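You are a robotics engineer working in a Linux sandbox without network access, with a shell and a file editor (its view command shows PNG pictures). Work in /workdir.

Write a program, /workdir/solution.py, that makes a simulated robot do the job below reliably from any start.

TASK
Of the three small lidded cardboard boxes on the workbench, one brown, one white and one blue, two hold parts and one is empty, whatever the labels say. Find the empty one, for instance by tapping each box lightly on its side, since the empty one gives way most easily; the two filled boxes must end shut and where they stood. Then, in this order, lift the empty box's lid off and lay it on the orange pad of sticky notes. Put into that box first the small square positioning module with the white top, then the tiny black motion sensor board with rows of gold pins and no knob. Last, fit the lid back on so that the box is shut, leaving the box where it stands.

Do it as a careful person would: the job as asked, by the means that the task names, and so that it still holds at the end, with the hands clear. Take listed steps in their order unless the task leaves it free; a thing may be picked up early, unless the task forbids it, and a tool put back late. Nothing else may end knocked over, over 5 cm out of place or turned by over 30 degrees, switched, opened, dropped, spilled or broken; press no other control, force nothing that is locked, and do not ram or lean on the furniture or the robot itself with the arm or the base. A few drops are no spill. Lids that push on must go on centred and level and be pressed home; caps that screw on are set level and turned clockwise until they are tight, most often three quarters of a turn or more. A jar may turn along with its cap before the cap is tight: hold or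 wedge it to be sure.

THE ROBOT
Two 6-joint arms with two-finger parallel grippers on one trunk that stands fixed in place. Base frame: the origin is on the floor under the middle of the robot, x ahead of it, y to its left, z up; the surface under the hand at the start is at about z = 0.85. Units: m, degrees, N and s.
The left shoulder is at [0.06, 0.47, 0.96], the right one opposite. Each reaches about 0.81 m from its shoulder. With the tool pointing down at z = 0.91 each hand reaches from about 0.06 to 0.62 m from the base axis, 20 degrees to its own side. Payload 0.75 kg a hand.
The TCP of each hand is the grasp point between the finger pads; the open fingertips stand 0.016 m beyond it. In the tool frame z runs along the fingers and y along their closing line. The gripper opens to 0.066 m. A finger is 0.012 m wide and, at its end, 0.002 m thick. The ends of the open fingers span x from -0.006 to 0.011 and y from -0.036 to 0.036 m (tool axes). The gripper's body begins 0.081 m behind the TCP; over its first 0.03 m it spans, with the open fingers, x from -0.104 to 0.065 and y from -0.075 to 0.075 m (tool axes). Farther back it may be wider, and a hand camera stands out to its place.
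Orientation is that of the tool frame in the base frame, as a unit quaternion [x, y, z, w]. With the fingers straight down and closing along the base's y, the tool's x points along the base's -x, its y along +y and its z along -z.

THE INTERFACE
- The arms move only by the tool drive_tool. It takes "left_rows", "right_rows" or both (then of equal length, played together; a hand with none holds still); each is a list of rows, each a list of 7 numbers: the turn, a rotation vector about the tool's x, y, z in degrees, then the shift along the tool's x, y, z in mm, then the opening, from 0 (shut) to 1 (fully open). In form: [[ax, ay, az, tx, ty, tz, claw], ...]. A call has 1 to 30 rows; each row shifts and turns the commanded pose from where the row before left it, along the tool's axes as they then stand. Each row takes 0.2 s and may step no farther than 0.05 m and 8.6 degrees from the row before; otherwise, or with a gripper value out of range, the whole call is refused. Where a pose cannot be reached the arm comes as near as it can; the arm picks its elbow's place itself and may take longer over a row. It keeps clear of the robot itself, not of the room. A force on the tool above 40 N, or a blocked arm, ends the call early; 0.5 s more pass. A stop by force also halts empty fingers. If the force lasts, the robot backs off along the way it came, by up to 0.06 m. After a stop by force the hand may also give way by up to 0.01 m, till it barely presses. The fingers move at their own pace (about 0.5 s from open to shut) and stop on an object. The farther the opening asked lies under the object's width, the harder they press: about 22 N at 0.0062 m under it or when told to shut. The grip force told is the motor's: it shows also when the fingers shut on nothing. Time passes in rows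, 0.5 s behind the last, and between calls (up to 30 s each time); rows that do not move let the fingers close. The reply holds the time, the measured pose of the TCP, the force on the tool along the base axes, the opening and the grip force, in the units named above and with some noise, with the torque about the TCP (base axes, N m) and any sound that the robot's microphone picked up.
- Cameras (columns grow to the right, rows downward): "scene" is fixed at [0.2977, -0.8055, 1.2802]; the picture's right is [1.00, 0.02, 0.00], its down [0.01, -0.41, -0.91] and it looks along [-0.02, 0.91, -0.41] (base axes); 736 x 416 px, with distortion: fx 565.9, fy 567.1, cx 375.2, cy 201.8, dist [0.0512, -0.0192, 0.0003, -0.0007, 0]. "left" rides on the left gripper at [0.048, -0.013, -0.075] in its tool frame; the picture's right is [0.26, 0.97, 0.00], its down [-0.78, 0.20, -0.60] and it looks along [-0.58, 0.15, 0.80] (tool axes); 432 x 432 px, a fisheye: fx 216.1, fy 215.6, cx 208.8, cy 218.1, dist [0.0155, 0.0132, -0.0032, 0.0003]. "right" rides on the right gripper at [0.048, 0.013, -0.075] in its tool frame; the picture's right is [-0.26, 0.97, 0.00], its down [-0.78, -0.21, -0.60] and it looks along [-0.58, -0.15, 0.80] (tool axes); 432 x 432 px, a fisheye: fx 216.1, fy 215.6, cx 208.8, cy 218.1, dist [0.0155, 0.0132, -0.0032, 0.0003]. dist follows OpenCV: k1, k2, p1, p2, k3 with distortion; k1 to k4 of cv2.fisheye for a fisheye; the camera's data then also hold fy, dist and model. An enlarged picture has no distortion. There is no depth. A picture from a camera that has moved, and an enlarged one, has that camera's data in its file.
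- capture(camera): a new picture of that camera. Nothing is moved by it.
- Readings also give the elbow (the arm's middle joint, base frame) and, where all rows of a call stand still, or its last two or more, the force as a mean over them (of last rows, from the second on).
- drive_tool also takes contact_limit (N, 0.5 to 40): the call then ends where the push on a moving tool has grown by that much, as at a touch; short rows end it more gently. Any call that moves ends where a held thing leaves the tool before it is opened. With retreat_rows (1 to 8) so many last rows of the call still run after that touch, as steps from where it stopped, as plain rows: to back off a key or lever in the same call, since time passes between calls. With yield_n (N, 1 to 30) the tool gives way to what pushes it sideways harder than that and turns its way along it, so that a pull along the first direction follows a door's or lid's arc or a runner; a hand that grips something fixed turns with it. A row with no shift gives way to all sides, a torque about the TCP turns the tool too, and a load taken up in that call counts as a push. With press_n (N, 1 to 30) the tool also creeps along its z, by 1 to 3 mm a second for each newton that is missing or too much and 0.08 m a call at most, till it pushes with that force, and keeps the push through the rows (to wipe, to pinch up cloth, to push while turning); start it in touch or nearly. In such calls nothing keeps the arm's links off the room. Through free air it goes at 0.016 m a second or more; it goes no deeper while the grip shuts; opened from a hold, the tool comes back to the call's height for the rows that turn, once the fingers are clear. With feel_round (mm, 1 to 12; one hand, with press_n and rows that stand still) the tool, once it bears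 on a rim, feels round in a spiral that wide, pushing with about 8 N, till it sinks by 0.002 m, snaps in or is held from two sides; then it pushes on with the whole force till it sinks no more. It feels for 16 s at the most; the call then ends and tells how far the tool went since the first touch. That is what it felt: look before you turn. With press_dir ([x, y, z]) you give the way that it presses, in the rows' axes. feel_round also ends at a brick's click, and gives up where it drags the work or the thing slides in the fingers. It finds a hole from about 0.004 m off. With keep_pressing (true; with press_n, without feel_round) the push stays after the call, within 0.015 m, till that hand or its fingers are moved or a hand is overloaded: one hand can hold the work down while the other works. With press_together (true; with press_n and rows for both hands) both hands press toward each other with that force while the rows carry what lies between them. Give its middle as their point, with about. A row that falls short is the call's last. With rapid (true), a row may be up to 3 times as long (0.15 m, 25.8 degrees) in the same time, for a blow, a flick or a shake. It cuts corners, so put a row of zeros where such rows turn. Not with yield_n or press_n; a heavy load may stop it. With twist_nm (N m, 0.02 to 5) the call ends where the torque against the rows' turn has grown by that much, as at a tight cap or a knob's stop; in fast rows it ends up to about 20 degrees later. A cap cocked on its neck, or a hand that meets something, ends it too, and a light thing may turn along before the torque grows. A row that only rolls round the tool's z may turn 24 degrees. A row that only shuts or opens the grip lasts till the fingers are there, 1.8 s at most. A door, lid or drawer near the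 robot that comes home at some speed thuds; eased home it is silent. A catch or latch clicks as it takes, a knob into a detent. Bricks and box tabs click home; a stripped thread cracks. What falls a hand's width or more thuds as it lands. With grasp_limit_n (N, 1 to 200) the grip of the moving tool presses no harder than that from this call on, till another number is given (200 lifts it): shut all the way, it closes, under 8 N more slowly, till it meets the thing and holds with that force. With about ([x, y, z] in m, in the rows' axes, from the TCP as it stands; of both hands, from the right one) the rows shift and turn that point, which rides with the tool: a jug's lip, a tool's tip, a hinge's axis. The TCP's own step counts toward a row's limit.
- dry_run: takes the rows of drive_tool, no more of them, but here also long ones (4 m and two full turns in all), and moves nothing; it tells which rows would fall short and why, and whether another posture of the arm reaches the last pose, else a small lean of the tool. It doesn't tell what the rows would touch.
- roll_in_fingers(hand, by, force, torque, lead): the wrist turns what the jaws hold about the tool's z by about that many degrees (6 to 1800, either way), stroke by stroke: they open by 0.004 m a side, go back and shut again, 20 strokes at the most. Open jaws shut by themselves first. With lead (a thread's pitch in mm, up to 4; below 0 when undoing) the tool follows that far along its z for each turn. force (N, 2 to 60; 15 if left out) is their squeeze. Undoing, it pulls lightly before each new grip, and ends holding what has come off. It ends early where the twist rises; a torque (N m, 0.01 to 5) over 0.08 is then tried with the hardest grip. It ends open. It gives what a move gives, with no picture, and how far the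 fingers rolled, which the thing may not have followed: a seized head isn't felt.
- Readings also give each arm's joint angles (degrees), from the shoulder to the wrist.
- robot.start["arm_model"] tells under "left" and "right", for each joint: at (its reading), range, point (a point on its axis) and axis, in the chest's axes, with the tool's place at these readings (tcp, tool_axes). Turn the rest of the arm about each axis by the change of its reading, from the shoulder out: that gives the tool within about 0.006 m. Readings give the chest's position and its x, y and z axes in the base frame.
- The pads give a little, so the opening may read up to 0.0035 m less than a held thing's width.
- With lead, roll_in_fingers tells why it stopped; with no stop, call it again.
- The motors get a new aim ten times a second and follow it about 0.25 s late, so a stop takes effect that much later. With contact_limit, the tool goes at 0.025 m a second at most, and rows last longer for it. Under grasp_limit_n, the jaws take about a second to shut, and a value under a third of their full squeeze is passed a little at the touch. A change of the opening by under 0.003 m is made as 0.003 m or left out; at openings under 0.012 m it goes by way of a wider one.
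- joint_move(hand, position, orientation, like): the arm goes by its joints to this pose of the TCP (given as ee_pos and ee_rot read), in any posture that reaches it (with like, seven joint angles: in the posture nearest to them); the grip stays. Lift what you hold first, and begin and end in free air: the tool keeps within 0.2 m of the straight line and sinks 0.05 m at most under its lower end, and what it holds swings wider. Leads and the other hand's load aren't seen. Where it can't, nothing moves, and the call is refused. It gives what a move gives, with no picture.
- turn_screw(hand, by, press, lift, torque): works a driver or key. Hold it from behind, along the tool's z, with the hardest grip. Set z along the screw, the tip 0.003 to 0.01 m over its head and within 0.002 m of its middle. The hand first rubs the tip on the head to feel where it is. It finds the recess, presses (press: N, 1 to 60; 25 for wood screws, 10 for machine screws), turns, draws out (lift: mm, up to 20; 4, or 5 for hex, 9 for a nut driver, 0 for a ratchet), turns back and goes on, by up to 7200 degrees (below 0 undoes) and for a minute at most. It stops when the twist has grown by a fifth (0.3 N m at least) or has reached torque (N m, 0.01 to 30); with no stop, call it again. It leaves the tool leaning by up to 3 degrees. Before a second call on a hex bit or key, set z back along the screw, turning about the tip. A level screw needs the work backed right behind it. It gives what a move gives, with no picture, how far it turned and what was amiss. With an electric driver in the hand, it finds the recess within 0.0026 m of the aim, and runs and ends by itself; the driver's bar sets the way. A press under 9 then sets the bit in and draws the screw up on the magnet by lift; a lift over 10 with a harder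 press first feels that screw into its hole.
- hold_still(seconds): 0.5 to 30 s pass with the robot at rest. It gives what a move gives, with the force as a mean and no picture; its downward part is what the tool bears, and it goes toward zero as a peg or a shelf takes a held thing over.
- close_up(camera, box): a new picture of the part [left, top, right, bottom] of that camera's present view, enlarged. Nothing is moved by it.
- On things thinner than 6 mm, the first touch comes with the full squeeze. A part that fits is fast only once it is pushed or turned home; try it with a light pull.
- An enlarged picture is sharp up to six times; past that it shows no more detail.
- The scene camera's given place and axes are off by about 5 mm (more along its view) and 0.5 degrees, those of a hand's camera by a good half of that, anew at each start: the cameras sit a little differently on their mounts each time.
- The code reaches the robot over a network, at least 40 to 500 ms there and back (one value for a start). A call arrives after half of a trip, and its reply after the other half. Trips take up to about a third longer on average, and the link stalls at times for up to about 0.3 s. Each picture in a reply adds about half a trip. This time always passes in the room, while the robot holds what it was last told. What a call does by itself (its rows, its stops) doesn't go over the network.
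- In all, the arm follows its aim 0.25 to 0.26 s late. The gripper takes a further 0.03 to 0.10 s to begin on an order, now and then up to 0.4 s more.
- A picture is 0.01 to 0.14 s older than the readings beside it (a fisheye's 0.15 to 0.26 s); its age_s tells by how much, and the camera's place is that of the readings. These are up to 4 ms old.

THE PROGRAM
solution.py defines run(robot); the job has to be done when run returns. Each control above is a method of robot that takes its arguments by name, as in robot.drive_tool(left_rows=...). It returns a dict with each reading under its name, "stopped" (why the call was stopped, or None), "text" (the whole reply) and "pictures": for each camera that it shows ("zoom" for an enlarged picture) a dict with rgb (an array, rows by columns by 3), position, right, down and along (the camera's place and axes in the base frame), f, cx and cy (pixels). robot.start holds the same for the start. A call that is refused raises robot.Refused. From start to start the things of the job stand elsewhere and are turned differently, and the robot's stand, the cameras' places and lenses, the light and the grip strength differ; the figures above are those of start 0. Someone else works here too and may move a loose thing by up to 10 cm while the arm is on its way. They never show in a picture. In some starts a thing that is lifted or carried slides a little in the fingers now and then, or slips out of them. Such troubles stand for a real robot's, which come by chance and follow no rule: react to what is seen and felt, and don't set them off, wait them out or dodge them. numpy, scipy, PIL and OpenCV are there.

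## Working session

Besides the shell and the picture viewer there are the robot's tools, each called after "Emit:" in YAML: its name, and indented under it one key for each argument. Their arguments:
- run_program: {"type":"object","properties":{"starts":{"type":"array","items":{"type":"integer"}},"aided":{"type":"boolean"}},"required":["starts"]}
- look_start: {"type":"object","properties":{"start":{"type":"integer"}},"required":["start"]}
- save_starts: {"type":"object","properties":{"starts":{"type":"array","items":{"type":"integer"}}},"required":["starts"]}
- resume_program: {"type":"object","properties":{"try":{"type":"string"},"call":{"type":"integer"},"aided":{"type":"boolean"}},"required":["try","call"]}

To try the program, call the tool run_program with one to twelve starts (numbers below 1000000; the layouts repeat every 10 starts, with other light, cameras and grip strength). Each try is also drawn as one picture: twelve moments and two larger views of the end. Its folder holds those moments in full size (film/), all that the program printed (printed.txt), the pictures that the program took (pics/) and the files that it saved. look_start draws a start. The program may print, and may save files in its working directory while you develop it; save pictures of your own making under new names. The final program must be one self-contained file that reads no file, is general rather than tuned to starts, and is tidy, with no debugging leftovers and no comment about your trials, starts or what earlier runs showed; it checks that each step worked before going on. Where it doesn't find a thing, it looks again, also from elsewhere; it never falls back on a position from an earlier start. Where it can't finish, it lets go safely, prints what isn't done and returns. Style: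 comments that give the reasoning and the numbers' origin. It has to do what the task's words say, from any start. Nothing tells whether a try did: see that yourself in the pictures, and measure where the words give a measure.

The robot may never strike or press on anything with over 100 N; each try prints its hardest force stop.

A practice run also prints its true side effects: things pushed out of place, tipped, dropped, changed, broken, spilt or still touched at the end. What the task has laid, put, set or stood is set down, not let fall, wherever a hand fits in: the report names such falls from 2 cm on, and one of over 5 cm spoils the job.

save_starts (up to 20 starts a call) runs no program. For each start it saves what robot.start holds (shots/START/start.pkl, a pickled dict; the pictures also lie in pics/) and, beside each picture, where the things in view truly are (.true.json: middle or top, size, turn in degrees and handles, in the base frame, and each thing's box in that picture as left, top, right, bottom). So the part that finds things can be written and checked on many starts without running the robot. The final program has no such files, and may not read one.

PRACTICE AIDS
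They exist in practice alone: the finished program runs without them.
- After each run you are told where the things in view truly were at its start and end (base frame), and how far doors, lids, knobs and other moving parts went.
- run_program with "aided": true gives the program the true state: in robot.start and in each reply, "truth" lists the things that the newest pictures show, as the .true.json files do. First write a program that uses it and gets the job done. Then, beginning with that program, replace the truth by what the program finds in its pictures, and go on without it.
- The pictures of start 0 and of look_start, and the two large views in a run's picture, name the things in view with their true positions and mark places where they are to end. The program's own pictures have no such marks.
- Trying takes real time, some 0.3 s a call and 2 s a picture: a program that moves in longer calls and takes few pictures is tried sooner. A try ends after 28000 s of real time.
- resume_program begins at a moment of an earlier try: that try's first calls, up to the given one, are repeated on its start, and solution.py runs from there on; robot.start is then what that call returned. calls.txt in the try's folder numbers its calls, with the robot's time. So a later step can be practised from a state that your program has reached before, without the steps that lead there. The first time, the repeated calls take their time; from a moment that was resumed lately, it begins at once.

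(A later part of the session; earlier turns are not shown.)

View /workdir/dev/m1.png

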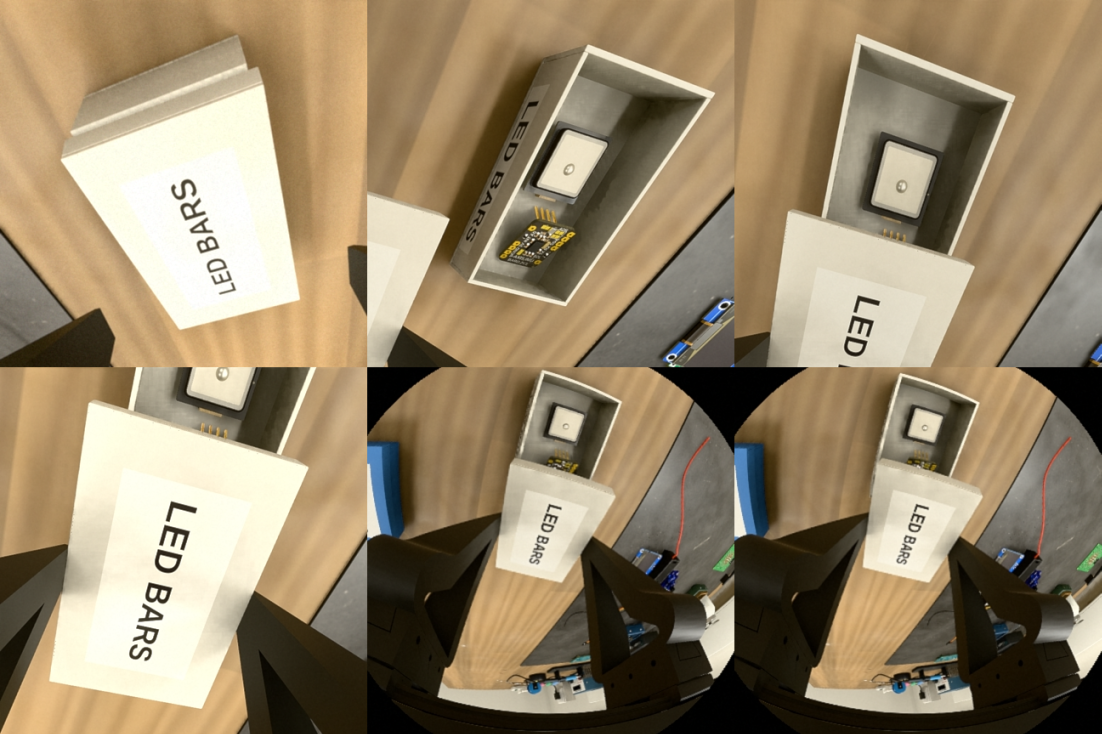

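```bash
cd /workdir/dev && wc -l p*.py head.txt && cat p5_job.py
```

```text
   23 p0_dev.py
  128 p1_geometry.py
  183 p2_vision.py
  282 p3_arm.py
  373 p4_find.py
  521 p5_job.py
   11 head.txt
 1521 total

# ---------------------------------------------------------------- the job

TRIES = 12          # for each step
ROOM = 1.5 * MM     # the least that the fingers keep from other things
FAR = 100           # the cost, in degrees of lean, of a place out of reach, which takes a stop on the way

# Rows of places from which the left hand searches, as x, ys and heading; the right hand's are their mirror
# image. Between its fingertips and the picture's edge, a hand has the whole of a thing as large as the pad in
# view over a strip only 10 cm wide. So the first three rows lie 8 cm apart, and cover the bench from its front
# edge on. The last two look from the side, at what a box hides.
STATIONS = [(x, (0.08, 0.25, 0.42), 180) for x in (0.37, 0.29, 0.45)]
STATIONS += [(0.4, (0.02, 0.17, 0.34, 0.51), 90), (0.5, (0.1, 0.27, 0.44), 90)]
AHEAD = (0.35, 0.0)     # where a search begins if nothing better is known


class Job:
    def __init__(self, robot):
        self.arms = [Arm(robot, side) for side in ("left", "right")]
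        self.boxes = [Box(colour) for colour in ("white", "blue", "brown")]
        self.pad = Pad("pad of sticky notes", BENCH + PAD[2])
        self.parts = [Module("positioning module"), Sensor("motion sensor board")]
        self.loose = [box.lid for box in self.boxes] + [self.pad] + self.parts
        self.arm = self.arms[1]                 # the one at work; it is parked before the other moves
        self.held, self.grip = None, None       # what it holds, and that thing's pose in the hand
        self.origin = None                      # where that thing was taken from
        self.misses = 0                         # searches that did not find everything

    # -- getting about

    def travel(self, target):
        """Goes over everything on the bench to the target. An empty hand goes higher and faster."""
        here = self.arm.pose
        height = CARRY + (0 if self.held else min(0.03, apart(here.p, target.p) / 3))
        way = [pose.level_with(height) for pose in (here, target) if pose.p[2] < height]
        self.arm.move(*way, target, step=20 * MM if self.held else 35 * MM)

    def park(self):
        self.travel(self.arm.corrected(self.arm.home))
        self.arm.command(self.arm.home)

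    def use(self, arm):
        if arm is not self.arm:
            self.park()
            self.arm = arm
            arm.command(arm.home)

    # -- finding

    def stations(self, near, rows=STATIONS):
        """Places to search from, row by row, and in each row the nearest first. After a miss they lie
        3 cm off, each time in a new direction, so that no search repeats another."""
        shift = turn(UP * self.misses * 137 * DEG)[0] * (0.03 if self.misses else 0)
        for x, ys, heading in rows:
            poses = [(arm, hand(shift + [x, y * arm.sign, 1.04], heading * arm.sign * DEG))
                     for arm in self.arms for y in ys]
            for arm, pose in sorted(poses, key=lambda entry: apart(entry[1].p, near)):
                yield arm, arm.leaning(pose)

    def close_view(self, thing, points, margin):
        """An enlarged picture of where a thing is thought to be. A box hides a part behind it."""
        view = self.arm.close_view(points, margin)
        for box in (box for box in self.boxes if box.pose and thing in self.parts):
            crossing = box.pose.inverse()(onto_height(view.pose.p, points.mean(0), box.pose.p[2]))
            if (abs(crossing) > LID / 2)[:2].any():
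                view.hide(box.pose(corners(BOX)))
        return view

    def note(self, thing, pose):
        """Takes note of where a thing was seen, if it was. One that lies level keeps the arm's frame true."""
        if pose:
            thing.place(self.arm.set_level(pose, thing.rest) if thing.rest else pose)
        log("  note", thing.name, pose, self.arm.side, "level", turn_vector(self.arm.level)[:2] / DEG, "rise", self.arm.rise / MM)
        return pose is not None

    def scan(self, things):
        """Looks for the things from where the hand is, and yields those that it finds."""
        wide, close = self.arm.wide_view(), {}
        keep("wide", wide)
        for thing in things:
            radius = (30 if thing.upset and thing in self.parts else 15) * MM
            for point in thing.guesses(wide):
                if tuple(point) not in close:
                    around = point + corners(0.85 * np.hypot(*thing.size[:2]))
                    close[tuple(point)] = self.close_view(thing, around, radius)
                    keep("scan " + thing.name, close[tuple(point)], point=point)
                view = close[tuple(point)]
                pose = thing.see(view, Pose(point), radius)
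                # The arm's frame may have been corrected since the picture was taken.
                if self.note(thing, pose and self.arm.pose @ self.arm.camera @ view.pose.inverse() @ pose):
                    yield thing
                    break

    def search(self, things):
        """Searches for those of the things whose place is not known. Returns those that it missed."""
        known = [thing.pose.p for thing in things if thing.lost and thing.pose]
        for arm, pose in self.stations(known[0] if known else AHEAD):
            lost = [thing for thing in things if thing.lost]
            if lost and arm.ready:
                self.use(arm)
                self.travel(pose)
                list(self.scan(lost))
        missed = [thing for thing in things if thing.lost]
        self.misses += bool(missed)
        return missed

    def find(self, *things):
        missed = self.search(things)
        if missed:
            raise Trouble("not found: " + ", ".join(thing.name for thing in missed))

    def sight(self, thing, slack):
        """Measures a thing from where the hand is. Returns the view if it is within the slack of where
        it was expected; if not, what was planned no longer holds."""
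        expected = thing.pose
        view = self.close_view(thing, expected(block(thing.size)), slack)
        keep("look " + thing.name, view, expected=expected)
        if not self.note(thing, thing.see(view, expected, slack)):
            thing.lost = True
            list(self.scan([thing]))
        elif apart(thing.pose.p, expected.p) < slack and abs((expected.inverse() @ thing.pose).yaw) < 20 * DEG:
            view.pose = self.arm.pose @ self.arm.camera
            return view
        return None

    def look(self, thing, slack):
        view = self.sight(thing, slack)
        if not view:
            raise Trouble(f"the {thing.name} is not where it was expected")
        return view

    def look_again(self, thing, pose, slack):
        """Moves on with the hand turned alike, and measures anew the thing that was just measured.
        If that lies level, the two sights give the hand's roll."""
        before = thing.pose, self.arm.pose
        self.arm.move(pose)
        self.look(thing, slack)
        log("  again", thing.name, before[0].inverse() @ thing.pose)
        if thing.rest:
            thing.place(self.arm.set_roll(thing.pose, *before))
            log("roll", self.arm.side, self.arm.roll / DEG)

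    def prepare(self):
        """Calibrates each arm: its camera on its fingers, and its frame on a lid or the pad."""
        for arm in (arm for arm in self.arms if not arm.ready):
            self.use(arm)
            calibrated = arm.calibrate_camera()
            log("calibrated", arm.side, calibrated, (arm.camera.p + PINCH - arm.mount.p) / MM)
            stations = self.stations(AHEAD, STATIONS[:2])
            for pose in (pose for owner, pose in stations if owner is arm and not arm.ready):
                self.travel(pose)
                calibrated = calibrated or arm.calibrate_camera()
                mark = calibrated and next(self.scan([thing for thing in self.loose if thing.rest]), None)
                if mark:
                    self.align(mark)

    def align(self, mark):
        """Looks at a level thing from either side of it, with the hand turned alike."""
        arm = self.arm
        middle = arm.leaning(hand(mark.pose.p + 0.07 * UP, arm.sign * np.pi / 2) @ Pose([-0.025, 0, 0]), 30 * MM)
        self.travel(middle @ Pose([0, -0.03, 0]))
        self.look(mark, 30 * MM)
        self.look_again(mark, middle @ Pose([0, 0.03, 0]), 20 * MM)
        arm.ready = True

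    # -- planning

    def clearance(self, thing, points):
        """How far the points stay from the other things; below 0 within them. Height counts fivefold,
        since the fingertips pass only 1.5 mm over what a lid lies on."""
        others = [other for other in self.loose + self.boxes if other is not thing and other.pose and not other.lost]
        return min(np.c_[abs(local[:, :2]) - other.size[:2] / 2, 5 * local[:, 2]].max(1).min()
                   for other in others for local in [other.pose.inverse()(points)])

    def is_free(self, thing, place):
        """Whether there is room for the thing and the fingers at a place. The bench is known to be there
        between the things that were seen on it, and is taken to go on for 10 cm to either side."""
        seen = np.array([other.pose.p[:2] for other in self.loose + self.boxes if other.pose])
        return (all(seen.min(0) - [0, 0.1] <= place.p[:2]) and all(place.p[:2] <= seen.max(0) + [0.01, 0.1])
                and self.clearance(thing, footprint(place, thing.size)) > 8 * MM
                and self.clearance(thing, footprint(place, np.array([0.03, thing.width + 0.04, 0]))) > 8 * MM)

    def vantage(self, thing, target, arm, pose, spare=0.0):
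        """Where the hand looks at a target from before it takes a pose there, or None if that or the pose
        is out of reach. What it holds may slip out, so it keeps behind the foremost thing on the bench."""
        front = min(other.pose.p[0] for other in self.loose + self.boxes if other.pose) - 10 * MM
        for place in thing.lookouts(arm, pose, target):
            if place.p[0] > front and arm.reaches(pose, spare=spare) and arm.reaches(place, spare=spare - 10 * MM):
                return place
        return None

    def spot(self, thing, target, arm, grip, start, spare=0.0):
        """The best pose for a hand that comes from the start to put a thing on or into a target, after its cost."""
        options = [(cost + 0.05 * np.linalg.norm(start.to(pose)[3:]) / DEG, pose)
                   for cost, pose in thing.spots(arm, grip, target) if self.vantage(thing, target, arm, pose, spare)]
        return min(options, key=lambda option: option[0], default=(FAR, None))

    def plan(self, thing, targets):
        """The arm and the grasp, in the thing's axes, that take it to the targets with the least lean
        and with room for the fingers. A hand leans only about its closing line, so both fingers stay as deep."""
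        options, slope = [], abs(thing.pose.R[2, 1])
        arms = [arm for arm in self.arms if arm.ready]
        for arm, heading, lean in product(arms, thing.headings, np.arange(-25, 36, 2.5) * DEG):
            # A leaning fingertip's corner, and the lower finger at a sloping thing, dip toward the bench.
            grasp = hand(thing.pinch + UP * (4 * MM * abs(np.sin(lean)) + 0.6 * thing.gap * slope), heading, lean)
            pose = thing.pose @ grasp
            if arm.reaches(pose.raised(LOOK), spare=10 * MM) and self.vantage(thing, thing, arm, pose, 10 * MM):
                room = self.clearance(thing, pose(fingers(thing.width + 2 * thing.gap)))
                cost = pose.tilt / DEG + 5 * max(0, 8 - room / MM) + FAR * (room < ROOM)
                cost += sum(self.spot(thing, target, arm, grasp.inverse(), pose, 10 * MM)[0] for target in targets)
                options.append((cost + 2 * (arm is not self.arm) + 20 * apart(pose.p, arm.shoulder), arm, grasp, room))
        if not options:
            thing.lost = True
            raise Trouble(f"the {thing.name} is out of reach")
        cost, arm, grasp, room = min(options, key=lambda option: option[0])
        log("plan", thing.name, cost, arm.side, thing.pose @ grasp, room / MM)
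        # Sloping sideways by over 16 degrees, it has the lower finger meet the bench.
        if (room < ROOM or slope > np.sin(16 * DEG)) and self.push_clear(thing):
            raise Trouble(f"the fingers had no room at the {thing.name}, so it was pushed clear")
        if room < -3 * MM:
            thing.lost = True
            raise Trouble(f"there is no way to get at the {thing.name}")
        return arm, grasp

    def pushes(self, thing):
        """The ways to push a thing to a free place: their cost, the arm, and its first and last pose."""
        body = thing.pose(block(thing.size))
        here = flat(thing.pose.p, thing.pose.yaw, max(BENCH, body[:, 2].min() - 2 * MM) + 3 * MM)
        tight = min(self.clearance(thing, footprint(here, thing.size)), 2 * MM) - 4 * MM
        for heading in here.yaw + np.arange(24) * 15 * DEG:
            way, across = turn(UP * heading).T[:2]
            for length in np.arange(10, 131, 10) * MM:
                place = Pose(here.p + way * length, here.R)
                free = self.is_free(thing, place)
                if free or self.clearance(thing, footprint(place, thing.size)) < tight:
                    break
            behind = ((body - here.p) @ way).min() - 3 * MM
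            for arm, aside, spin in product(self.arms, np.array([0, -0.3, 0.3]) * thing.width, (-np.pi / 2, np.pi / 2)):
                if free and arm.ready:
                    points = here.p + way * (behind + np.linspace(-8 * MM, length, 6)[:, None]) + across * aside
                    poses = [arm.leaning(hand(point, heading + spin), 10 * MM) for point in points]
                    room = min(self.clearance(thing, pose(fingers(0))) for pose in poses)
                    if arm.reaches(*poses) and room > -1.5 * MM:      # the fingers' slanting sides may graze a rim
                        cost = length / MM + 3 * abs(aside) / MM + poses[0].tilt / DEG + 10 * max(0, 5 - room / MM)
                        yield cost + 15 * abs(np.sin(2 * (heading - here.yaw))), arm, poses[0], poses[-1]

    # -- handling

    def take(self, thing, *targets):
        """Picks a thing up so that it can be brought to any of the targets."""
        self.find(thing, *targets)
        arm, grasp = self.plan(thing, targets)
        self.use(arm)
        self.travel(self.vantage(thing, thing, arm, thing.pose @ grasp))
        arm.grip(thing.width + 2 * thing.gap)
        self.look(thing, 20 * MM)
        self.look_again(thing, (thing.pose @ grasp).raised(LOOK), 8 * MM)
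        arm.settle((thing.pose @ grasp).raised(HOVER), 2 * MM)
        thing.rest = None
        arm.settle(thing.pose @ grasp, early=3 * MM * (thing in self.parts))     # the fingertips may meet the bench
        arm.grip(0, thing.squeeze)
        log("gripped", thing.name, arm.width / MM, arm.pose.inverse() @ thing.pose)
        if abs(arm.width - thing.width) > thing.play:
            arm.grip(thing.width + 2 * thing.gap)
            raise Trouble(f"the fingers did not get hold of the {thing.name}")
        self.held, self.grip, self.origin = thing, arm.pose.inverse() @ thing.pose, thing.pose
        self.grip.p[1] = 0      # the fingers centre it
        arm.move(arm.pose.raised(10 * MM), step=4 * MM, touching=True)
        arm.move(arm.pose.level_with(max(CARRY, arm.pose.p[2])))
        self.regard()

    def push_clear(self, thing):
        """Pushes a thing away from what it lies against or leans on, with the tips of the shut fingers.
        Returns whether there was a way to."""
        _, arm, first, last = min(self.pushes(thing), key=lambda push: push[0], default=(None,) * 4)
        if arm is None:
            return False
        log("push", thing.name, arm.side, first, last)
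        self.use(arm)
        before = thing.pose
        self.travel(first.level_with(CARRY + 15 * MM))
        self.sight(thing, 20 * MM)
        arm.grip(0, thing.squeeze)
        first, last = (Pose(pose.p + (thing.pose.p - before.p) * [1, 1, 0], pose.R) for pose in (first, last))
        arm.settle(first.raised(20 * MM), 2 * MM)
        arm.settle(first, 1.5 * MM)
        thing.pose, thing.rest, thing.lost = Pose(thing.pose.p + last.p - first.p, thing.pose.R), None, True
        arm.move(last, step=5 * MM, touching=True)
        arm.move(Pose(last.p + 5 * MM * unit(first.p - last.p), last.R), touching=True)
        return True

    def regard(self):
        """Measures how the held thing sits in the fingers, where it may slide."""
        thing, arm = self.held, self.arm
        expected, arm.load = arm.pose @ self.grip, None
        view = arm.close_view(expected(block(thing.size)), 8 * MM)
        keep("held " + thing.name, view, expected=expected)
        pose = thing.see(view, expected, 8 * MM, held=True)
        log("regard", thing.name, pose and expected.inverse() @ pose.spun_toward(expected, thing.period))
        if thing in self.parts:     # the fingers hide so much of it that only its direction is sure
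            point = pose.p if pose else expected.p
            height = expected.p[2] + np.clip(point[2] - expected.p[2], -3 * MM, MM)
            pose = Pose(onto_height(view.pose.p, point, height), expected.R)
        if not pose:
            raise Trouble(f"the {thing.name} does not sit right in the fingers")
        self.grip = arm.pose.inverse() @ pose.spun_toward(expected)
        arm.load = self.grip(block(thing.size))

    def aim(self, target):
        """The hand's pose that puts the held thing on or into the target."""
        pose = self.spot(self.held, target, self.arm, self.grip, self.arm.pose)[1]
        if pose is None:
            self.put_aside(target.pose.p)
            raise Trouble(f"the {target.name} is too far to get to in one go")
        return pose

    def bring(self, target):
        """Carries the held thing up to the target, and measures both there. Returns the view of the target."""
        for _ in range(3):
            self.travel(self.vantage(self.held, target, self.arm, self.aim(target)))
            self.regard()
            view = self.sight(target, 20 * MM)
            if view:
                return view
            if target.lost:
                break
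        raise Trouble(f"the {target.name} is not where it was expected")

    def release(self, gap):
        """Opens the fingers by the gap and draws them up."""
        thing, arm = self.held, self.arm
        thing.pose, self.held, arm.load = arm.pose @ self.grip, None, None
        arm.grip(arm.width + gap)
        arm.move(arm.pose.raised(LOOK), step=8 * MM, touching=True)
        arm.grip(FULL_OPENING)

    def set_down(self, pose):
        self.travel(pose.raised(8 * MM))
        self.arm.settle(pose.raised(8 * MM), 2 * MM)
        self.arm.move(pose.raised(-MM), step=3 * MM, touching=True)
        self.release(10 * MM)

    def put_aside(self, near):
        """Sets the held thing down on the free piece of bench that is nearest to a point."""
        thing, arm = self.held, self.arm
        shifts = [(x, y, 0) for x in np.arange(-0.2, 0.2, 0.01) for y in np.arange(-0.4, 0.4, 0.01)]
        for shift in sorted(shifts, key=np.linalg.norm):
            place = flat(near + shift, (arm.pose @ self.grip).yaw, BENCH + thing.size[2])
            if self.is_free(thing, place) and arm.reaches((place @ self.grip.inverse()).raised(LOOK), spare=10 * MM):
                return self.set_down(place @ self.grip.inverse())
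        raise Trouble(f"there is no room to set the {thing.name} down")

    def recover(self):
        """After a trouble: puts back what is still held, gives up for lost what has slipped out, and parks."""
        thing, arm = self.held, self.arm
        arm.move(arm.pose.level_with(max(CARRY, arm.pose.p[2])), step=8 * MM, touching=True)
        arm.command(arm.aim)
        if thing:
            arm.grip(0, thing.squeeze)
            if arm.width > 4 * MM:
                self.set_down(self.origin @ self.grip.inverse())
            else:
                thing.pose, thing.lost, self.held, arm.load = arm.pose @ self.grip, True, None, None
        arm.grip(FULL_OPENING)
        self.park()

    def check_lid(self, lid, target):
        """Looks whether the lid that was just let go lies level on the target. One that rides on a
        box's rim has a corner 6.5 mm too high, and is 5 degrees off unless it rides on all of it."""
        self.look(lid, 12 * MM)
        seat = target.pose.raised(target.lid_rise)
        off = abs(lid.pose(corners(LID))[:, 2] - seat.p[2]).max()
        log("check", lid.name, seat.spun_toward(lid.pose, target.period).inverse() @ lid.pose, off / MM)
        if lid.pose.tilt > 2.8 * DEG or off > 4.5 * MM or apart(lid.pose.p, seat.p) > 12 * MM:
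            raise Trouble(f"the {lid.name} does not sit right on the {target.name}")
        lid.rest = SHUT_TOP if target is lid.box else target.rest + target.lid_rise
        self.note(lid, lid.pose)

    def fit_lid(self, box):
        """The lid has half a millimetre of play, less than the arm's aim. So it goes on like a shoe
        box's: tipped, one corner hooked over the box's corner, drawn against it and lowered level."""
        arm = self.arm
        # From 4 cm short of its place, the lid still leaves half of the box in view.
        self.look_again(box, (self.aim(box) @ Pose([-0.04, 0, 0])).level_with(arm.pose.p[2]), 10 * MM)
        self.regard()
        rim = box.pose.spun_toward(self.aim(box) @ self.grip)
        corner = np.r_[np.sign(rim.inverse()(arm.shoulder)[:2]), 0]     # the nearest: tipping then saves reach
        axis = unit(np.cross(UP, corner * BOX[[1, 0, 2]]))              # the diagonal across that corner

        # A failed try may have shifted the box, though by under 3 cm; this one then slides it back.
        if not box.stood or apart(box.stood.p, rim.p) > 30 * MM:
            box.stood = rim
        box.pose = box.stood.spun_toward(rim)

        def at(beyond, depth, tilt, rim=rim):
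            """The lid's low corner so many mm beyond the box's on both sides and under its rim."""
            pivot = Pose(corner * (BOX / 2 + beyond * MM) - UP * depth * MM, turn(axis * tilt * DEG))
            return rim @ pivot @ Pose(UP * LID[2] - corner * BOX / 2) @ self.grip.inverse()

        # Under 1 mm deep the corner does not hook; from 6 mm the lid rests on the rim and drags the box
        # along. It truly goes about a millimetre deeper than reckoned; further tries vary the depth.
        depth = (2.2, 1.2, 3.2)[box.fittings % 3]
        box.fittings += 1
        arm.move(at(6, -15, 13), step=15 * MM)
        arm.settle(at(6, -5, 13), 2 * MM)
        arm.settle(at(6, depth, 13))
        arm.settle(at(1, depth, 13))
        # From here on it is drawn without a step back, and too far, so that it stays in touch while it
        # is lowered. The light box slides along, and is taken back.
        arm.move(at(-3, depth, 13), touching=True)
        arm.move(*[at(-3 - 7 * k, depth + 2 * k ** 3, 13 * (1 - k)) for k in np.arange(1, 7) / 6], touching=True)
        arm.move(at(1, 5.5, 0, box.pose), step=4 * MM, touching=True)
        arm.move(at(1, 9, 0, box.pose), step=4 * MM, touching=True)     # 2.5 mm past home, to press it on
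        self.release(14 * MM)
        self.check_lid(box.lid, box)

    # -- the steps

    def survey(self):
        """Finds everything, so that the fingers can keep clear of it. What is still missing in the end
        is searched for by the step that needs it, if any does."""
        for arm in self.arms:
            arm.command(arm.home)
        for _ in range(3):
            self.prepare()
            if not self.search(self.loose):
                break

    def open_if_empty(self, box):
        """Lifts the lid and looks into the box. An empty box's lid goes on the pad, any other back on."""
        self.take(box.lid, *{None: (box, self.pad), True: (self.pad,), False: (box,)}[box.empty])
        if not box.empty:
            # Shadows on bare card make up to 5 % of detail, a few parts 25 % or more.
            box.empty = bool(box.contents(self.bring(box))[0][0] < 0.14)
            print(f"The {box.name} is {'empty' if box.empty else 'filled'}.")
        if box.empty:
            self.bring(self.pad)
            self.set_down(self.aim(self.pad))
            self.check_lid(box.lid, self.pad)
        else:
            self.fit_lid(box)

    def has_come_in(self, box):
        """Looks whether there is more in the box than before."""
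        self.find(box)
        options = []
        for arm, spin in product([arm for arm in self.arms if arm.ready], (0, np.pi)):
            pose = box.lookout(arm, hand(box.pose.p, box.pose.yaw + spin))
            options.append((pose.tilt + 0.3 * abs(arm.angles(pose)[2]) + 0.2 * (arm is not self.arm), arm, pose))
        _, arm, pose = min(options, key=lambda option: option[0])
        self.use(arm)
        self.travel(pose)
        filling, end = box.contents(self.look(box, 20 * MM))
        # Each part adds 10 % or more of detail; the sensor, if it fell upside down, as much of darkness.
        if all(filling < box.filling + [0.06, 0.09]):
            return False
        box.filling, box.taken_end = filling, end
        return True

    def put_in(self, part, box):
        if part.lost and self.has_come_in(box):
            return
        self.take(part, box)
        self.bring(box)
        pose = self.aim(box)
        log("in box", box.pose.inverse() @ pose @ self.grip, box.pose.inverse() @ pose)
        self.travel(pose.level_with(CARRY))
        self.arm.settle(pose.level_with(box.pose.p[2] + 12 * MM), 1.5 * MM)
        # It may come to rest on the other part, if that lies amiss, but not on the rim.
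        if abs(self.arm.move(pose, step=10 * MM, touching=True)[2]) > 8 * MM:
            raise Trouble(f"the {part.name} does not go into the {box.name}")
        self.release(RELEASE)
        part.lost = True
        if not self.has_come_in(box):
            raise Trouble(f"the {part.name} is not in the {box.name}")

    def shut(self, box):
        self.take(box.lid, box)
        self.bring(box)
        self.fit_lid(box)

    def attempt(self, step, *things):
        """Does a step. Each one begins by finding what it needs, so after a trouble it can begin anew."""
        for count in range(TRIES):
            try:
                log("STEP", step.__name__, *[thing.name for thing in things], self.arm.reply["clock"])
                if count:
                    self.recover()
                return step(*things)
            except Trouble as trouble:
                print(f"Trouble: {trouble}.")
                log("TROUBLE", trouble)
                for thing in things:
                    thing.upset = True
        raise Trouble(f"no success in {TRIES} tries")


def run(robot):
    job = Job(robot)
    to_do = ["find the empty box and lay its lid on the pad", "put the positioning module in",
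             "put the motion sensor board in", "fit the lid back on"]
    try:
        job.attempt(job.survey)
        for box in job.boxes:
            job.attempt(job.open_if_empty, box)
            if box.empty:
                break
        else:
            raise Trouble("none of the boxes looks empty")
        to_do.pop(0)
        for part in job.parts:
            job.attempt(job.put_in, part, box)
            to_do.pop(0)
        job.attempt(job.shut, box)
        print(f"Done: both parts are in the {box.name}, and it is shut.")
    except (Trouble, robot.Refused) as trouble:
        print(f"Giving up ({trouble}). Not done: {'; '.join(to_do)}.")
    try:
        job.recover()
    except (Trouble, robot.Refused) as trouble:
        print(f"The {job.arm.side} hand could not be cleared: {trouble}.")
```

```bash
cd /workdir/dev && cat head.txt p0_dev.py p1_geometry.py p3_arm.py
```

```text
"""Packs a positioning module and a motion sensor board into the empty one of three lidded boxes.

The boxes weigh a few grams, and the arms' force readings hold newtons of friction, so a tap tells nothing.
Instead a lid is lifted and the box is looked into: a filled box is shut again, the empty one's lid goes on
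the pad. Then the two parts go in, one at each end, and the lid is fitted back on.

Everything is found with the hand cameras, by fitting its known outline to enlarged pictures. The arms'
readings are some degrees off, so each thing is measured anew just before it is touched, and the lids and
the pad, which lie level at known heights, keep each arm's frame true. Every step ends with a look at its
result. After a slip, a miss or a thing that was moved, the step begins again with a search.
"""
import os, pickle, time as _time
import numpy as np
np.set_printoptions(precision=1, suppress=True, linewidth=200)
_LOG = []
def _fmt(a):
    if type(a).__name__ == 'Pose': return f'<{a.p*1000} yaw {np.degrees(a.yaw):.1f} tilt {np.degrees(a.R[:2,2])}>'
    if isinstance(a, (float, np.floating)): return f'{a:.2f}'
    return str(a)
def log(*a):
    if 'runs' not in os.getcwd():
        if os.environ.get('LOG'): print(*map(_fmt, a))
        return
    if not _LOG: _LOG.append(open('log.txt', 'w'))
    print(*map(_fmt, a), file=_LOG[0], flush=True)
_KEPT = [0]
def keep(name, v, **k):
    if 'runs' not in os.getcwd(): return
    _KEPT[0] += 1
    d = dict(v.__dict__); d['rgb'] = v.rgb.astype(np.uint8)
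    pack = lambda x: ('Pose', x.p, x.R) if type(x).__name__ == 'Pose' else x
    os.makedirs('views', exist_ok=True)
    pickle.dump(({a: pack(b) for a, b in d.items()}, {a: pack(b) for a, b in k.items()}), open(f'views/{_KEPT[0]:03d}_{name.replace(" ", "_")}.pk', 'wb'))
    log('  view', _KEPT[0], name)
from itertools import product

import cv2
import numpy as np
from scipy.ndimage import gaussian_filter1d, map_coordinates
from scipy.optimize import least_squares
from scipy.spatial.transform import Rotation

MM = 0.001
DEG = np.pi / 180
UP = np.array([0.0, 0.0, 1.0])

# The things of the job: length, width and height. A thing's pose is that of the middle of its top.
BENCH = 0.85
BOX = np.array([70, 44, 21.5]) * MM
LID = np.array([74, 48, 8]) * MM
LABEL = np.array([54, 30, 0]) * MM
PAD = np.array([76, 76, 10]) * MM
MODULE = np.array([22, 22, 6]) * MM
MODULE_TOP = np.array([17.6, 17.6, 0]) * MM
MODULE_SHIELD = np.array([17.2, 14.7, 0]) * MM
SENSOR = np.array([23.5, 18, 13]) * MM
SENSOR_BOARD = np.array([22, 18, 1.2]) * MM
CARD = 1.5 * MM                     # thickness of the boxes' walls and floors
SHUT_TOP = BENCH + BOX[2] + CARD    # top of a lid that is fully on

CARRY = SHUT_TOP + 22 * MM          # of the fingertips: a load clears the boxes, and has not far to fall
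LOOK = 28 * MM                      # how far over a grasp the hand takes its last look
HOVER = 14 * MM                     # and where it lines up, with the fingertips still over the thing
RELEASE = 4.5 * MM                  # how much the fingers open inside the box; 3 mm is the least they do


class Trouble(Exception):
    """A step did not work out; the message says what was seen or felt."""


# ---------------------------------------------------------------- geometry

def turn(vector):
    return Rotation.from_rotvec(vector).as_matrix()


def turn_vector(matrix):
    return Rotation.from_matrix(matrix).as_rotvec()


def unit(v):
    return v / np.linalg.norm(v, axis=-1, keepdims=True)


def apart(a, b):
    """Level distance between two points."""
    return np.hypot(a[0] - b[0], a[1] - b[1])


class Pose:
    """A place p and axes R. Calling it maps points from these axes to the outer ones."""

    def __init__(self, p=(0, 0, 0), R=np.eye(3)):
        self.p, self.R = np.array(p, float), np.array(R, float)

    def __call__(self, points):
        return np.asarray(points) @ self.R.T + self.p

    def __matmul__(self, other):
        return Pose(self(other.p), self.R @ other.R)

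    def inverse(self):
        return Pose(-self.R.T @ self.p, self.R.T)

    def moved(self, twist):
        """Shifted by twist[:3] and turned on the spot by the rotation vector twist[3:]."""
        return Pose(self.p + twist[:3], turn(twist[3:]) @ self.R)

    def to(self, other):
        """The twist that moves this pose to the other."""
        return np.r_[other.p - self.p, turn_vector(other.R @ self.R.T)]

    def raised(self, height):
        return Pose(self.p + UP * height, self.R)

    def level_with(self, z):
        return self.raised(z - self.p[2])

    def spun(self, angle):
        return Pose(self.p, self.R @ turn(UP * angle))

    def spun_toward(self, other, period=np.pi):
        """Of the poses that look alike on a symmetric thing, the one turned most like the other."""
        return self.spun(np.round((self.inverse() @ other).yaw / period) * period)

    @property
    def yaw(self):
        return np.arctan2(self.R[1, 0], self.R[0, 0])

    @property
    def tilt(self):
        return np.arccos(min(1.0, abs(self.R[2, 2])))


def flat(point, yaw, z=None):
    return Pose((point[0], point[1], point[2] if z is None else z), turn(UP * yaw))


def hand(point, heading, lean=0.0):
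    """Fingers down at a point, the tool's x (the camera's side) toward the heading, and the
    wrist leaning that way about the closing line."""
    return Pose(point, turn(UP * heading) @ turn([0, lean, 0]) @ np.diag([1, -1, -1]))


def corners(size, z=0.0):
    return np.array([[1, 1, 0], [-1, 1, 0], [-1, -1, 0], [1, -1, 0]]) * size / 2 + UP * z


def block(size):
    return np.r_[corners(size), corners(size, -size[2])]


def footprint(pose, size):
    """Points all over the bench under a thing."""
    grid = np.stack(np.meshgrid(*[np.linspace(-0.5, 0.5, 7)] * 2, 0), -1).reshape(-1, 3)
    return flat(pose.p, pose.yaw, BENCH)(grid * size)


def sides(size, z=0.0):
    return np.stack([corners(size, z), np.roll(corners(size, z), -1, 0)], 1)


# ---------------------------------------------------------------- the arms

FULL_OPENING = 66 * MM
PINCH = np.array([2.8, 0, 16]) * MM     # midway between the ends of the fingertips, in the tool frame
WRIST = np.array([0, 0, -0.2])          # where the wrist's axes meet, from the arm's model
REACH = 0.58                            # of the wrist from the shoulder; at 0.606 the elbow is straight,
                                        # and near that its friction reads as a force that stops the arm
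MOUNT = Pose(np.array([48.2, 12.8, -74.8]) * MM,        # the right camera; the left one is its mirror image
             np.array([[-0.2560, 0.9667, 0.0], [-0.7759, -0.2056, -0.5964], [-0.5766, -0.1525, 0.8027]]).T)


def finger(width, side, length):
    """Corners of a finger from the pinch: four at its 10 by 2 mm end, four `length` behind them."""
    end = np.array([[5, -0.1, 0], [-4.9, -0.1, 0], [-4.9, 2, 0], [5, 2, 0]]) * MM + [0, width / 2, 0]
    taper = np.array([[0.203, 0.096, -1], [-0.351, 0.096, -1], [-0.351, 0.426, -1], [0.203, 0.426, -1]])
    return np.r_[end, end + taper * length] * [1, side, 1]


def fingers(width):
    """Points along the edges of both fingers, up to over a box's height."""
    return np.concatenate([finger(width, side, length * MM) for side in (-1, 1) for length in range(5, 31, 5)])


class Arm:
    """One arm with its camera. All its poses are those of the pinch, in a frame that is kept level
    and at the right height by what the camera sees, since the readings are degrees off."""

    JOINTS = [0, 1, 3, 4, 5, 6]         # the readings' third joint does not exist on this arm
    NOTABLE = np.array([0.02, 0.03, 0.03, 0.15, 0.15, 0.2]) * DEG       # turns that move the tool about 0.3 mm

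    def __init__(self, robot, side):
        self.robot, self.side, self.sign = robot, side, 1 if side == "left" else -1
        model, chest = robot.start["arm_model"][side], np.array(robot.start["chest position"])
        self.model_angles = np.radians(model["at"])[self.JOINTS]
        self.model_points = np.array(model["point"])[self.JOINTS] + chest
        self.model_axes = unit(np.array(model["axis"])[self.JOINTS])
        self.model_tcp = np.array(model["tcp"]) + chest
        self.shoulder = self.model_points[1]
        mirror = np.diag([1, -self.sign, 1])
        self.mount = Pose(mirror @ MOUNT.p, Rotation.from_matrix(mirror @ MOUNT.R * [-self.sign, 1, 1]).as_matrix())
        self.camera = Pose(-PINCH) @ self.mount
        self.lens = robot.start["pictures"][side]
        self.level, self.roll, self.rise = np.eye(3), 0.0, 0.0
        self.learnt = np.zeros((2, 6))
        self.opening, self.load, self.ready = 1.0, None, False
        self.take(robot.start)
        self.aim, self.home = None, hand([0.28, 0.45 * self.sign, 1.07], np.pi)

    def take(self, reply):
        self.reply = reply
        self.read = Pose(reply[self.side + "_ee_pos"], Rotation.from_quat(reply[self.side + "_ee_rot"]).as_matrix())
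        self.joints = np.radians(reply[self.side + "_joint angles"])[self.JOINTS]
        self.width = reply[self.side + "_grip_width"]

    def plane(self, point):
        """Axes that turn with the first joint, as do the errors of the joints after it."""
        return turn(UP * np.arctan2(*(point - self.shoulder)[1::-1]))

    def corrected(self, read):
        plane = self.plane(read.p)
        return Pose(read.p + UP * self.rise, plane @ self.level @ plane.T @ read.R).spun(self.roll) @ Pose(PINCH)

    def as_read(self, pose):
        tool = (pose @ Pose(-PINCH)).spun(-self.roll)
        plane = self.plane(tool.p)
        return Pose(tool.p - UP * self.rise, plane @ self.level.T @ plane.T @ tool.R)

    @property
    def pose(self):
        return self.corrected(self.read)

    # -- reach

    def stretch(self, read):
        return np.linalg.norm(read(WRIST) - self.shoulder)

    def angles(self, read):
        """The tool's swing from upright (in the axes of its heading), that heading and the last
        joint's roll. The heading counts on from 'away from the shoulder', which the roll cannot pass."""
        axis = np.cross(read.R[:, 2], UP)
        swing = axis / np.sinc(np.arcsin(min(1.0, np.linalg.norm(axis))) / np.pi)
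        away = np.arctan2(*(read(WRIST) - self.shoulder)[1::-1])
        roll = (Pose(R=turn(-swing) @ read.R).yaw - away) % (2 * np.pi) - np.pi
        heading = away + np.pi + roll
        return swing @ turn(UP * heading), heading, roll

    def reaches(self, *poses, spare=0.0):
        return all(0.2 + spare < self.stretch(read) < REACH - spare and abs(self.angles(read)[2]) < 160 * DEG
                   for read in map(self.as_read, poses))

    def leaning(self, pose, spare=0.0):
        """The pose, tipped toward the shoulder as far as needed to be in reach."""
        axis = unit(np.cross(UP, self.shoulder - pose.p))
        for angle in np.arange(0, 41, 2) * DEG:
            tipped = pose.moved(np.r_[0, 0, 0, axis * angle])
            if self.stretch(self.as_read(tipped)) < REACH - spare:
                break
        return tipped

    # -- moving

    def jacobian(self, joints):
        chain, points, axes = Pose(), [], []
        for point, axis, angle in zip(self.model_points, self.model_axes, joints - self.model_angles):
            points.append(chain(point))
            axes.append(chain.R @ axis)
            chain = chain @ Pose(point, turn(axis * angle)) @ Pose(-point)
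        return np.c_[np.cross(axes, chain(self.model_tcp) - points), axes].T

    def lag(self, read):
        """How far each joint trails its command: by its sag under the arm's weight, and by its friction
        in the way it turns. Both grow as the arm stretches out; what is typical is refined on the way."""
        out = apart(read(WRIST), self.shoulder) - 0.45
        return self.learnt + DEG * np.array([[0, -1.27 - 3.1 * out, -0.3, 0, 0, 0],
                                             [0.16, 1.05 + 1.3 * out, 0.36, 0.22, 0.07, 0.17]])

    def between(self, first, last, step):
        """Readings on the straight way, each at most `step` and 7 degrees on from the one before."""
        (swing, heading, _), (last_swing, last_heading, _) = self.angles(first), self.angles(last)
        angle = np.linalg.norm(last_swing - swing) + abs(last_heading - heading)
        count = int(max(1, np.ceil(np.linalg.norm(last.p - first.p) / step), np.ceil(angle / (7 * DEG))))
        ends = (first.p, last.p), (swing, last_swing), (heading, last_heading)
        stages = (np.linspace(a, b, count + 1)[1:] for a, b in ends)
        return [Pose(p, turn(UP * h) @ turn(s) @ hand(p, 0).R) for p, s, h in zip(*stages)]

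    def send(self, aims, **options):
        """Drives through commanded poses, a row for each. Returns why it was stopped, if it was."""
        for k in range(0, len(aims), 30):
            rows = []
            for aim in aims[k:k + 30]:
                step = self.aim.inverse() @ aim
                rows.append(np.r_[turn_vector(step.R) / DEG, step.p / MM, self.opening].tolist())
                self.aim = aim
            self.take(self.robot.drive_tool(**{self.side + "_rows": rows}, **options))
            log("  force", np.linalg.norm(self.reply[self.side + "_ft_force"]), self.stretch(self.read) / MM)
            if self.reply["stopped"]:
                self.aim = self.read
                raise Trouble(f"the {self.side} arm was stopped: {self.reply['stopped']}")

    def wait(self):
        """Waits till arm and fingers are at rest. Both may go on for millimetres after a call, and a
        picture is a quarter of a second older than the readings."""
        for _ in range(8):
            read, width = self.read, self.width
            self.send([self.aim])
            if np.linalg.norm(self.read.p - read.p) < 0.4 * MM and abs(self.width - width) < 0.6 * MM:
                break
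            log("  waiting", (self.read.p - read.p) / MM, (self.width - width) / MM)

    def command(self, aim):
        """Goes to a pose in free air. Unlike the rows, this names the commanded pose outright, so that
        it is known exactly from then on; after a stop it is known only to about a centimetre."""
        self.take(self.robot.joint_move(hand=self.side, position=aim.p.tolist(),
                                        orientation=Rotation.from_matrix(aim.R).as_quat().tolist(),
                                        like=self.reply[self.side + "_joint angles"]))
        self.aim = aim

    def move(self, *targets, step=25 * MM, touching=False):
        """Moves through the targets on straight lines.

        A joint's lag is up to a centimetre at the tool. So each joint's command leads by its lag,
        and is eased back to the middle of its friction at the end, lest the joint creep on."""
        way, farthest = [self.read], max(REACH, self.stretch(self.read))
        for target in targets:
            way += self.between(way[-1], self.as_read(target), step)
            farthest = max(farthest, self.stretch(way[-1]))
        way[1:-1] = [self.as_read(self.leaning(self.corrected(read), REACH - farthest - 2 * MM)) for read in way[1:-1]]
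        joints, run, aims = self.joints, np.zeros(6), [self.aim]
        for here, there in zip(way, way[1:]):
            change = np.linalg.solve(self.jacobian(joints), here.to(there))
            joints = joints + change
            run = np.where(run * change > 0, run, 0) + change       # since the joint last turned back
            turning = np.sign(run) * (abs(run) > self.NOTABLE)
            sag, friction = self.lag(there)
            for goal in (here, there) if here is way[0] else (there,):
                aims += self.between(aims[-1], goal.moved(self.jacobian(joints) @ (sag + turning * friction)), 0.045)
        pushed = aims[-1]
        self.send(aims[1:] + [pushed] * 5 + self.between(pushed, way[-1].moved(self.jacobian(joints) @ sag), 0.045))
        self.wait()
        log("  miss", self.read.to(way[-1])[:3] / MM, int(touching))
        if not touching:
            trailing = np.linalg.solve(self.jacobian(self.joints), self.read.to(pushed))
            surprise = np.clip(trailing - sag - turning * friction, -0.5 * DEG, 0.5 * DEG)
            self.learnt = np.clip(self.learnt + surprise * [0.3 * abs(turning), 0.2 * turning], -0.5 * DEG, 0.5 * DEG)
        return self.read.to(way[-1])

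    def settle(self, target, tolerance=1.2 * MM, early=0.0):
        """Moves to the target and corrects what is left, as long as that is over the tolerance. In the
        end it is content to have come to rest `early`, so much above it."""
        for tries_left in range(5)[::-1]:
            miss = self.move(target, step=10 * MM)
            off = max(np.hypot(*miss[:2]), miss[2], -miss[2] - early * (tries_left < 3))
            if off < tolerance and np.linalg.norm(miss[3:]) < 1.5 * DEG:
                return
            if off > tolerance + (3 + 1.5 * tries_left) * MM:       # more than friction: something is in the way
                raise Trouble(f"the {self.side} hand stays {off / MM:.0f} mm off its aim")

    def grip(self, width, force=200):
        self.opening = min(1.0, width / FULL_OPENING)
        self.send([self.aim] * 3, grasp_limit_n=force)
        self.wait()

    # -- seeing

    def view(self, picture):
        view = View(picture, self.pose @ self.camera)
        view.read = self.read
        for side in (-1, 1):
            view.hide(self.pose(finger(self.width, side, 0.05)))
        if self.load is not None:
            view.hide(self.pose(self.load))
        return view

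    def wide_view(self):
        return self.view(self.robot.capture(camera=self.side)["pictures"][self.side])

    def close_view(self, points, margin):
        """An enlarged picture that holds the points with a margin. The enlargement covers the
        asked box after undistortion, so that box is solved for."""
        q = (self.pose @ self.camera).inverse()(points)
        depth = np.maximum(q[:, 2:], 0.02)
        wanted = np.r_[((q[:, :2] - margin) / depth).min(0), ((q[:, :2] + margin) / depth).max(0)]
        lens = View(self.lens, Pose())
        matrix = np.r_[np.c_[np.diag(lens.f), lens.c], [[0, 0, 1]]]

        def window(box):
            border = np.stack(np.meshgrid(np.linspace(box[0], box[2], 3), np.linspace(box[1], box[3], 3)), -1)
            rays = cv2.fisheye.undistortPoints(border.reshape(-1, 1, 2), matrix, lens.dist)[:, 0]
            return np.r_[rays.min(0), rays.max(0)]

        middle = lens.project(np.r_[(wanted[:2] + wanted[2:]) / 2, 1])
        box = least_squares(lambda b: window(b) - wanted, np.r_[middle - 10, middle + 10]).x
        limit = np.array(lens.hidden.shape[::-1])
        low = np.clip(np.rint(box[:2]), 0, limit - 8)
        box = [int(b) for b in np.r_[low, np.clip(np.rint(box[2:]), low + 8, limit)]]
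        return self.view(self.robot.close_up(camera=self.side, box=box)["pictures"]["zoom"])

    def calibrate_camera(self):
        """Finds where the camera sits on the hand, to millimetres unknown, from how it sees the
        ends of the open fingers against the bright bench. Returns whether it did."""
        views, edges, rays = [], [], []
        shifts = np.stack(np.meshgrid(*[np.arange(-150, 151, 3)] * 2), -1).reshape(-1, 1, 2)
        for side in (-1, 1):
            view = self.close_view(self.pose(finger(self.width, side, 12 * MM)), 9 * MM)
            view.pose, view.hidden[:] = self.camera, 0
            outline = finger(self.width, side, 15 * MM)[[[7, 3], [0, 1], [1, 5]]]
            # First the shift in the picture that makes the outline dark inside and bright outside.
            uv = view.project(np.linspace(outline[:, 0], outline[:, 1], 22, axis=1)[:, 1:-1])
            outward = unit(np.gradient(uv, axis=1))[..., ::-1] * [-side, side]
            grey = np.log(cv2.GaussianBlur(view.rgb.mean(2), (0, 0), 2) + 20)
            outside, inside = (view.sample(shifts + (uv + k * outward).reshape(-1, 2), grey) for k in (6, -6))
            shift = shifts[np.minimum(outside - inside, 0.7).mean(1).argmax(), 0]
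            tip = outline[1].mean(0)
            ray = view.pose.R @ unit(np.r_[(view.project(tip) + shift - view.c) / view.f, 1])
            views.append(view)
            edges.extend(outline[:, None])
            rays.append((np.eye(3) - np.outer(ray, ray), tip))
        # The camera is where the lines of sight to the two tips meet; the edges then refine that.
        eye = np.linalg.solve(sum(across for across, _ in rays), sum(across @ tip for across, tip in rays))
        doubt = 5 * MM, 0.1 * DEG, 0.1 * DEG
        seen, quality = fit_outline(views, lambda *_: edges, Pose(self.camera.p - eye), doubt, 1.5 * MM)
        if quality < 0.7 or np.linalg.norm(seen.p) > 15 * MM:
            return False
        self.camera = seen.inverse() @ self.camera
        return True

    def set_level(self, top, height):
        """Corrects the frame by a face that is known to be level and at this height, as it was just
        fitted. Returns the face's pose in the corrected frame."""
        seen = self.pose.inverse() @ top
        self.level = turn(np.cross(top.R[:, 2], UP) @ self.plane(self.read.p)) @ self.level
        top = self.pose @ seen
        self.rise += height - top.p[2]
        return flat(top.p, top.yaw, height)

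    def set_roll(self, top, top_before, hand_before):
        """Corrects the hand's roll by a level face that was just seen from two places: with a false
        roll, it seems to have moved across the line between them. Returns the face's pose."""
        seen = self.pose.inverse() @ top
        lever = ((top_before.p - hand_before.p) - (top.p - self.pose.p)) * [1, 1, 0]
        self.roll += np.cross(lever, top_before.p - top.p)[2] / (lever @ lever)
        return self.set_level(self.pose @ seen, top.p[2])
```

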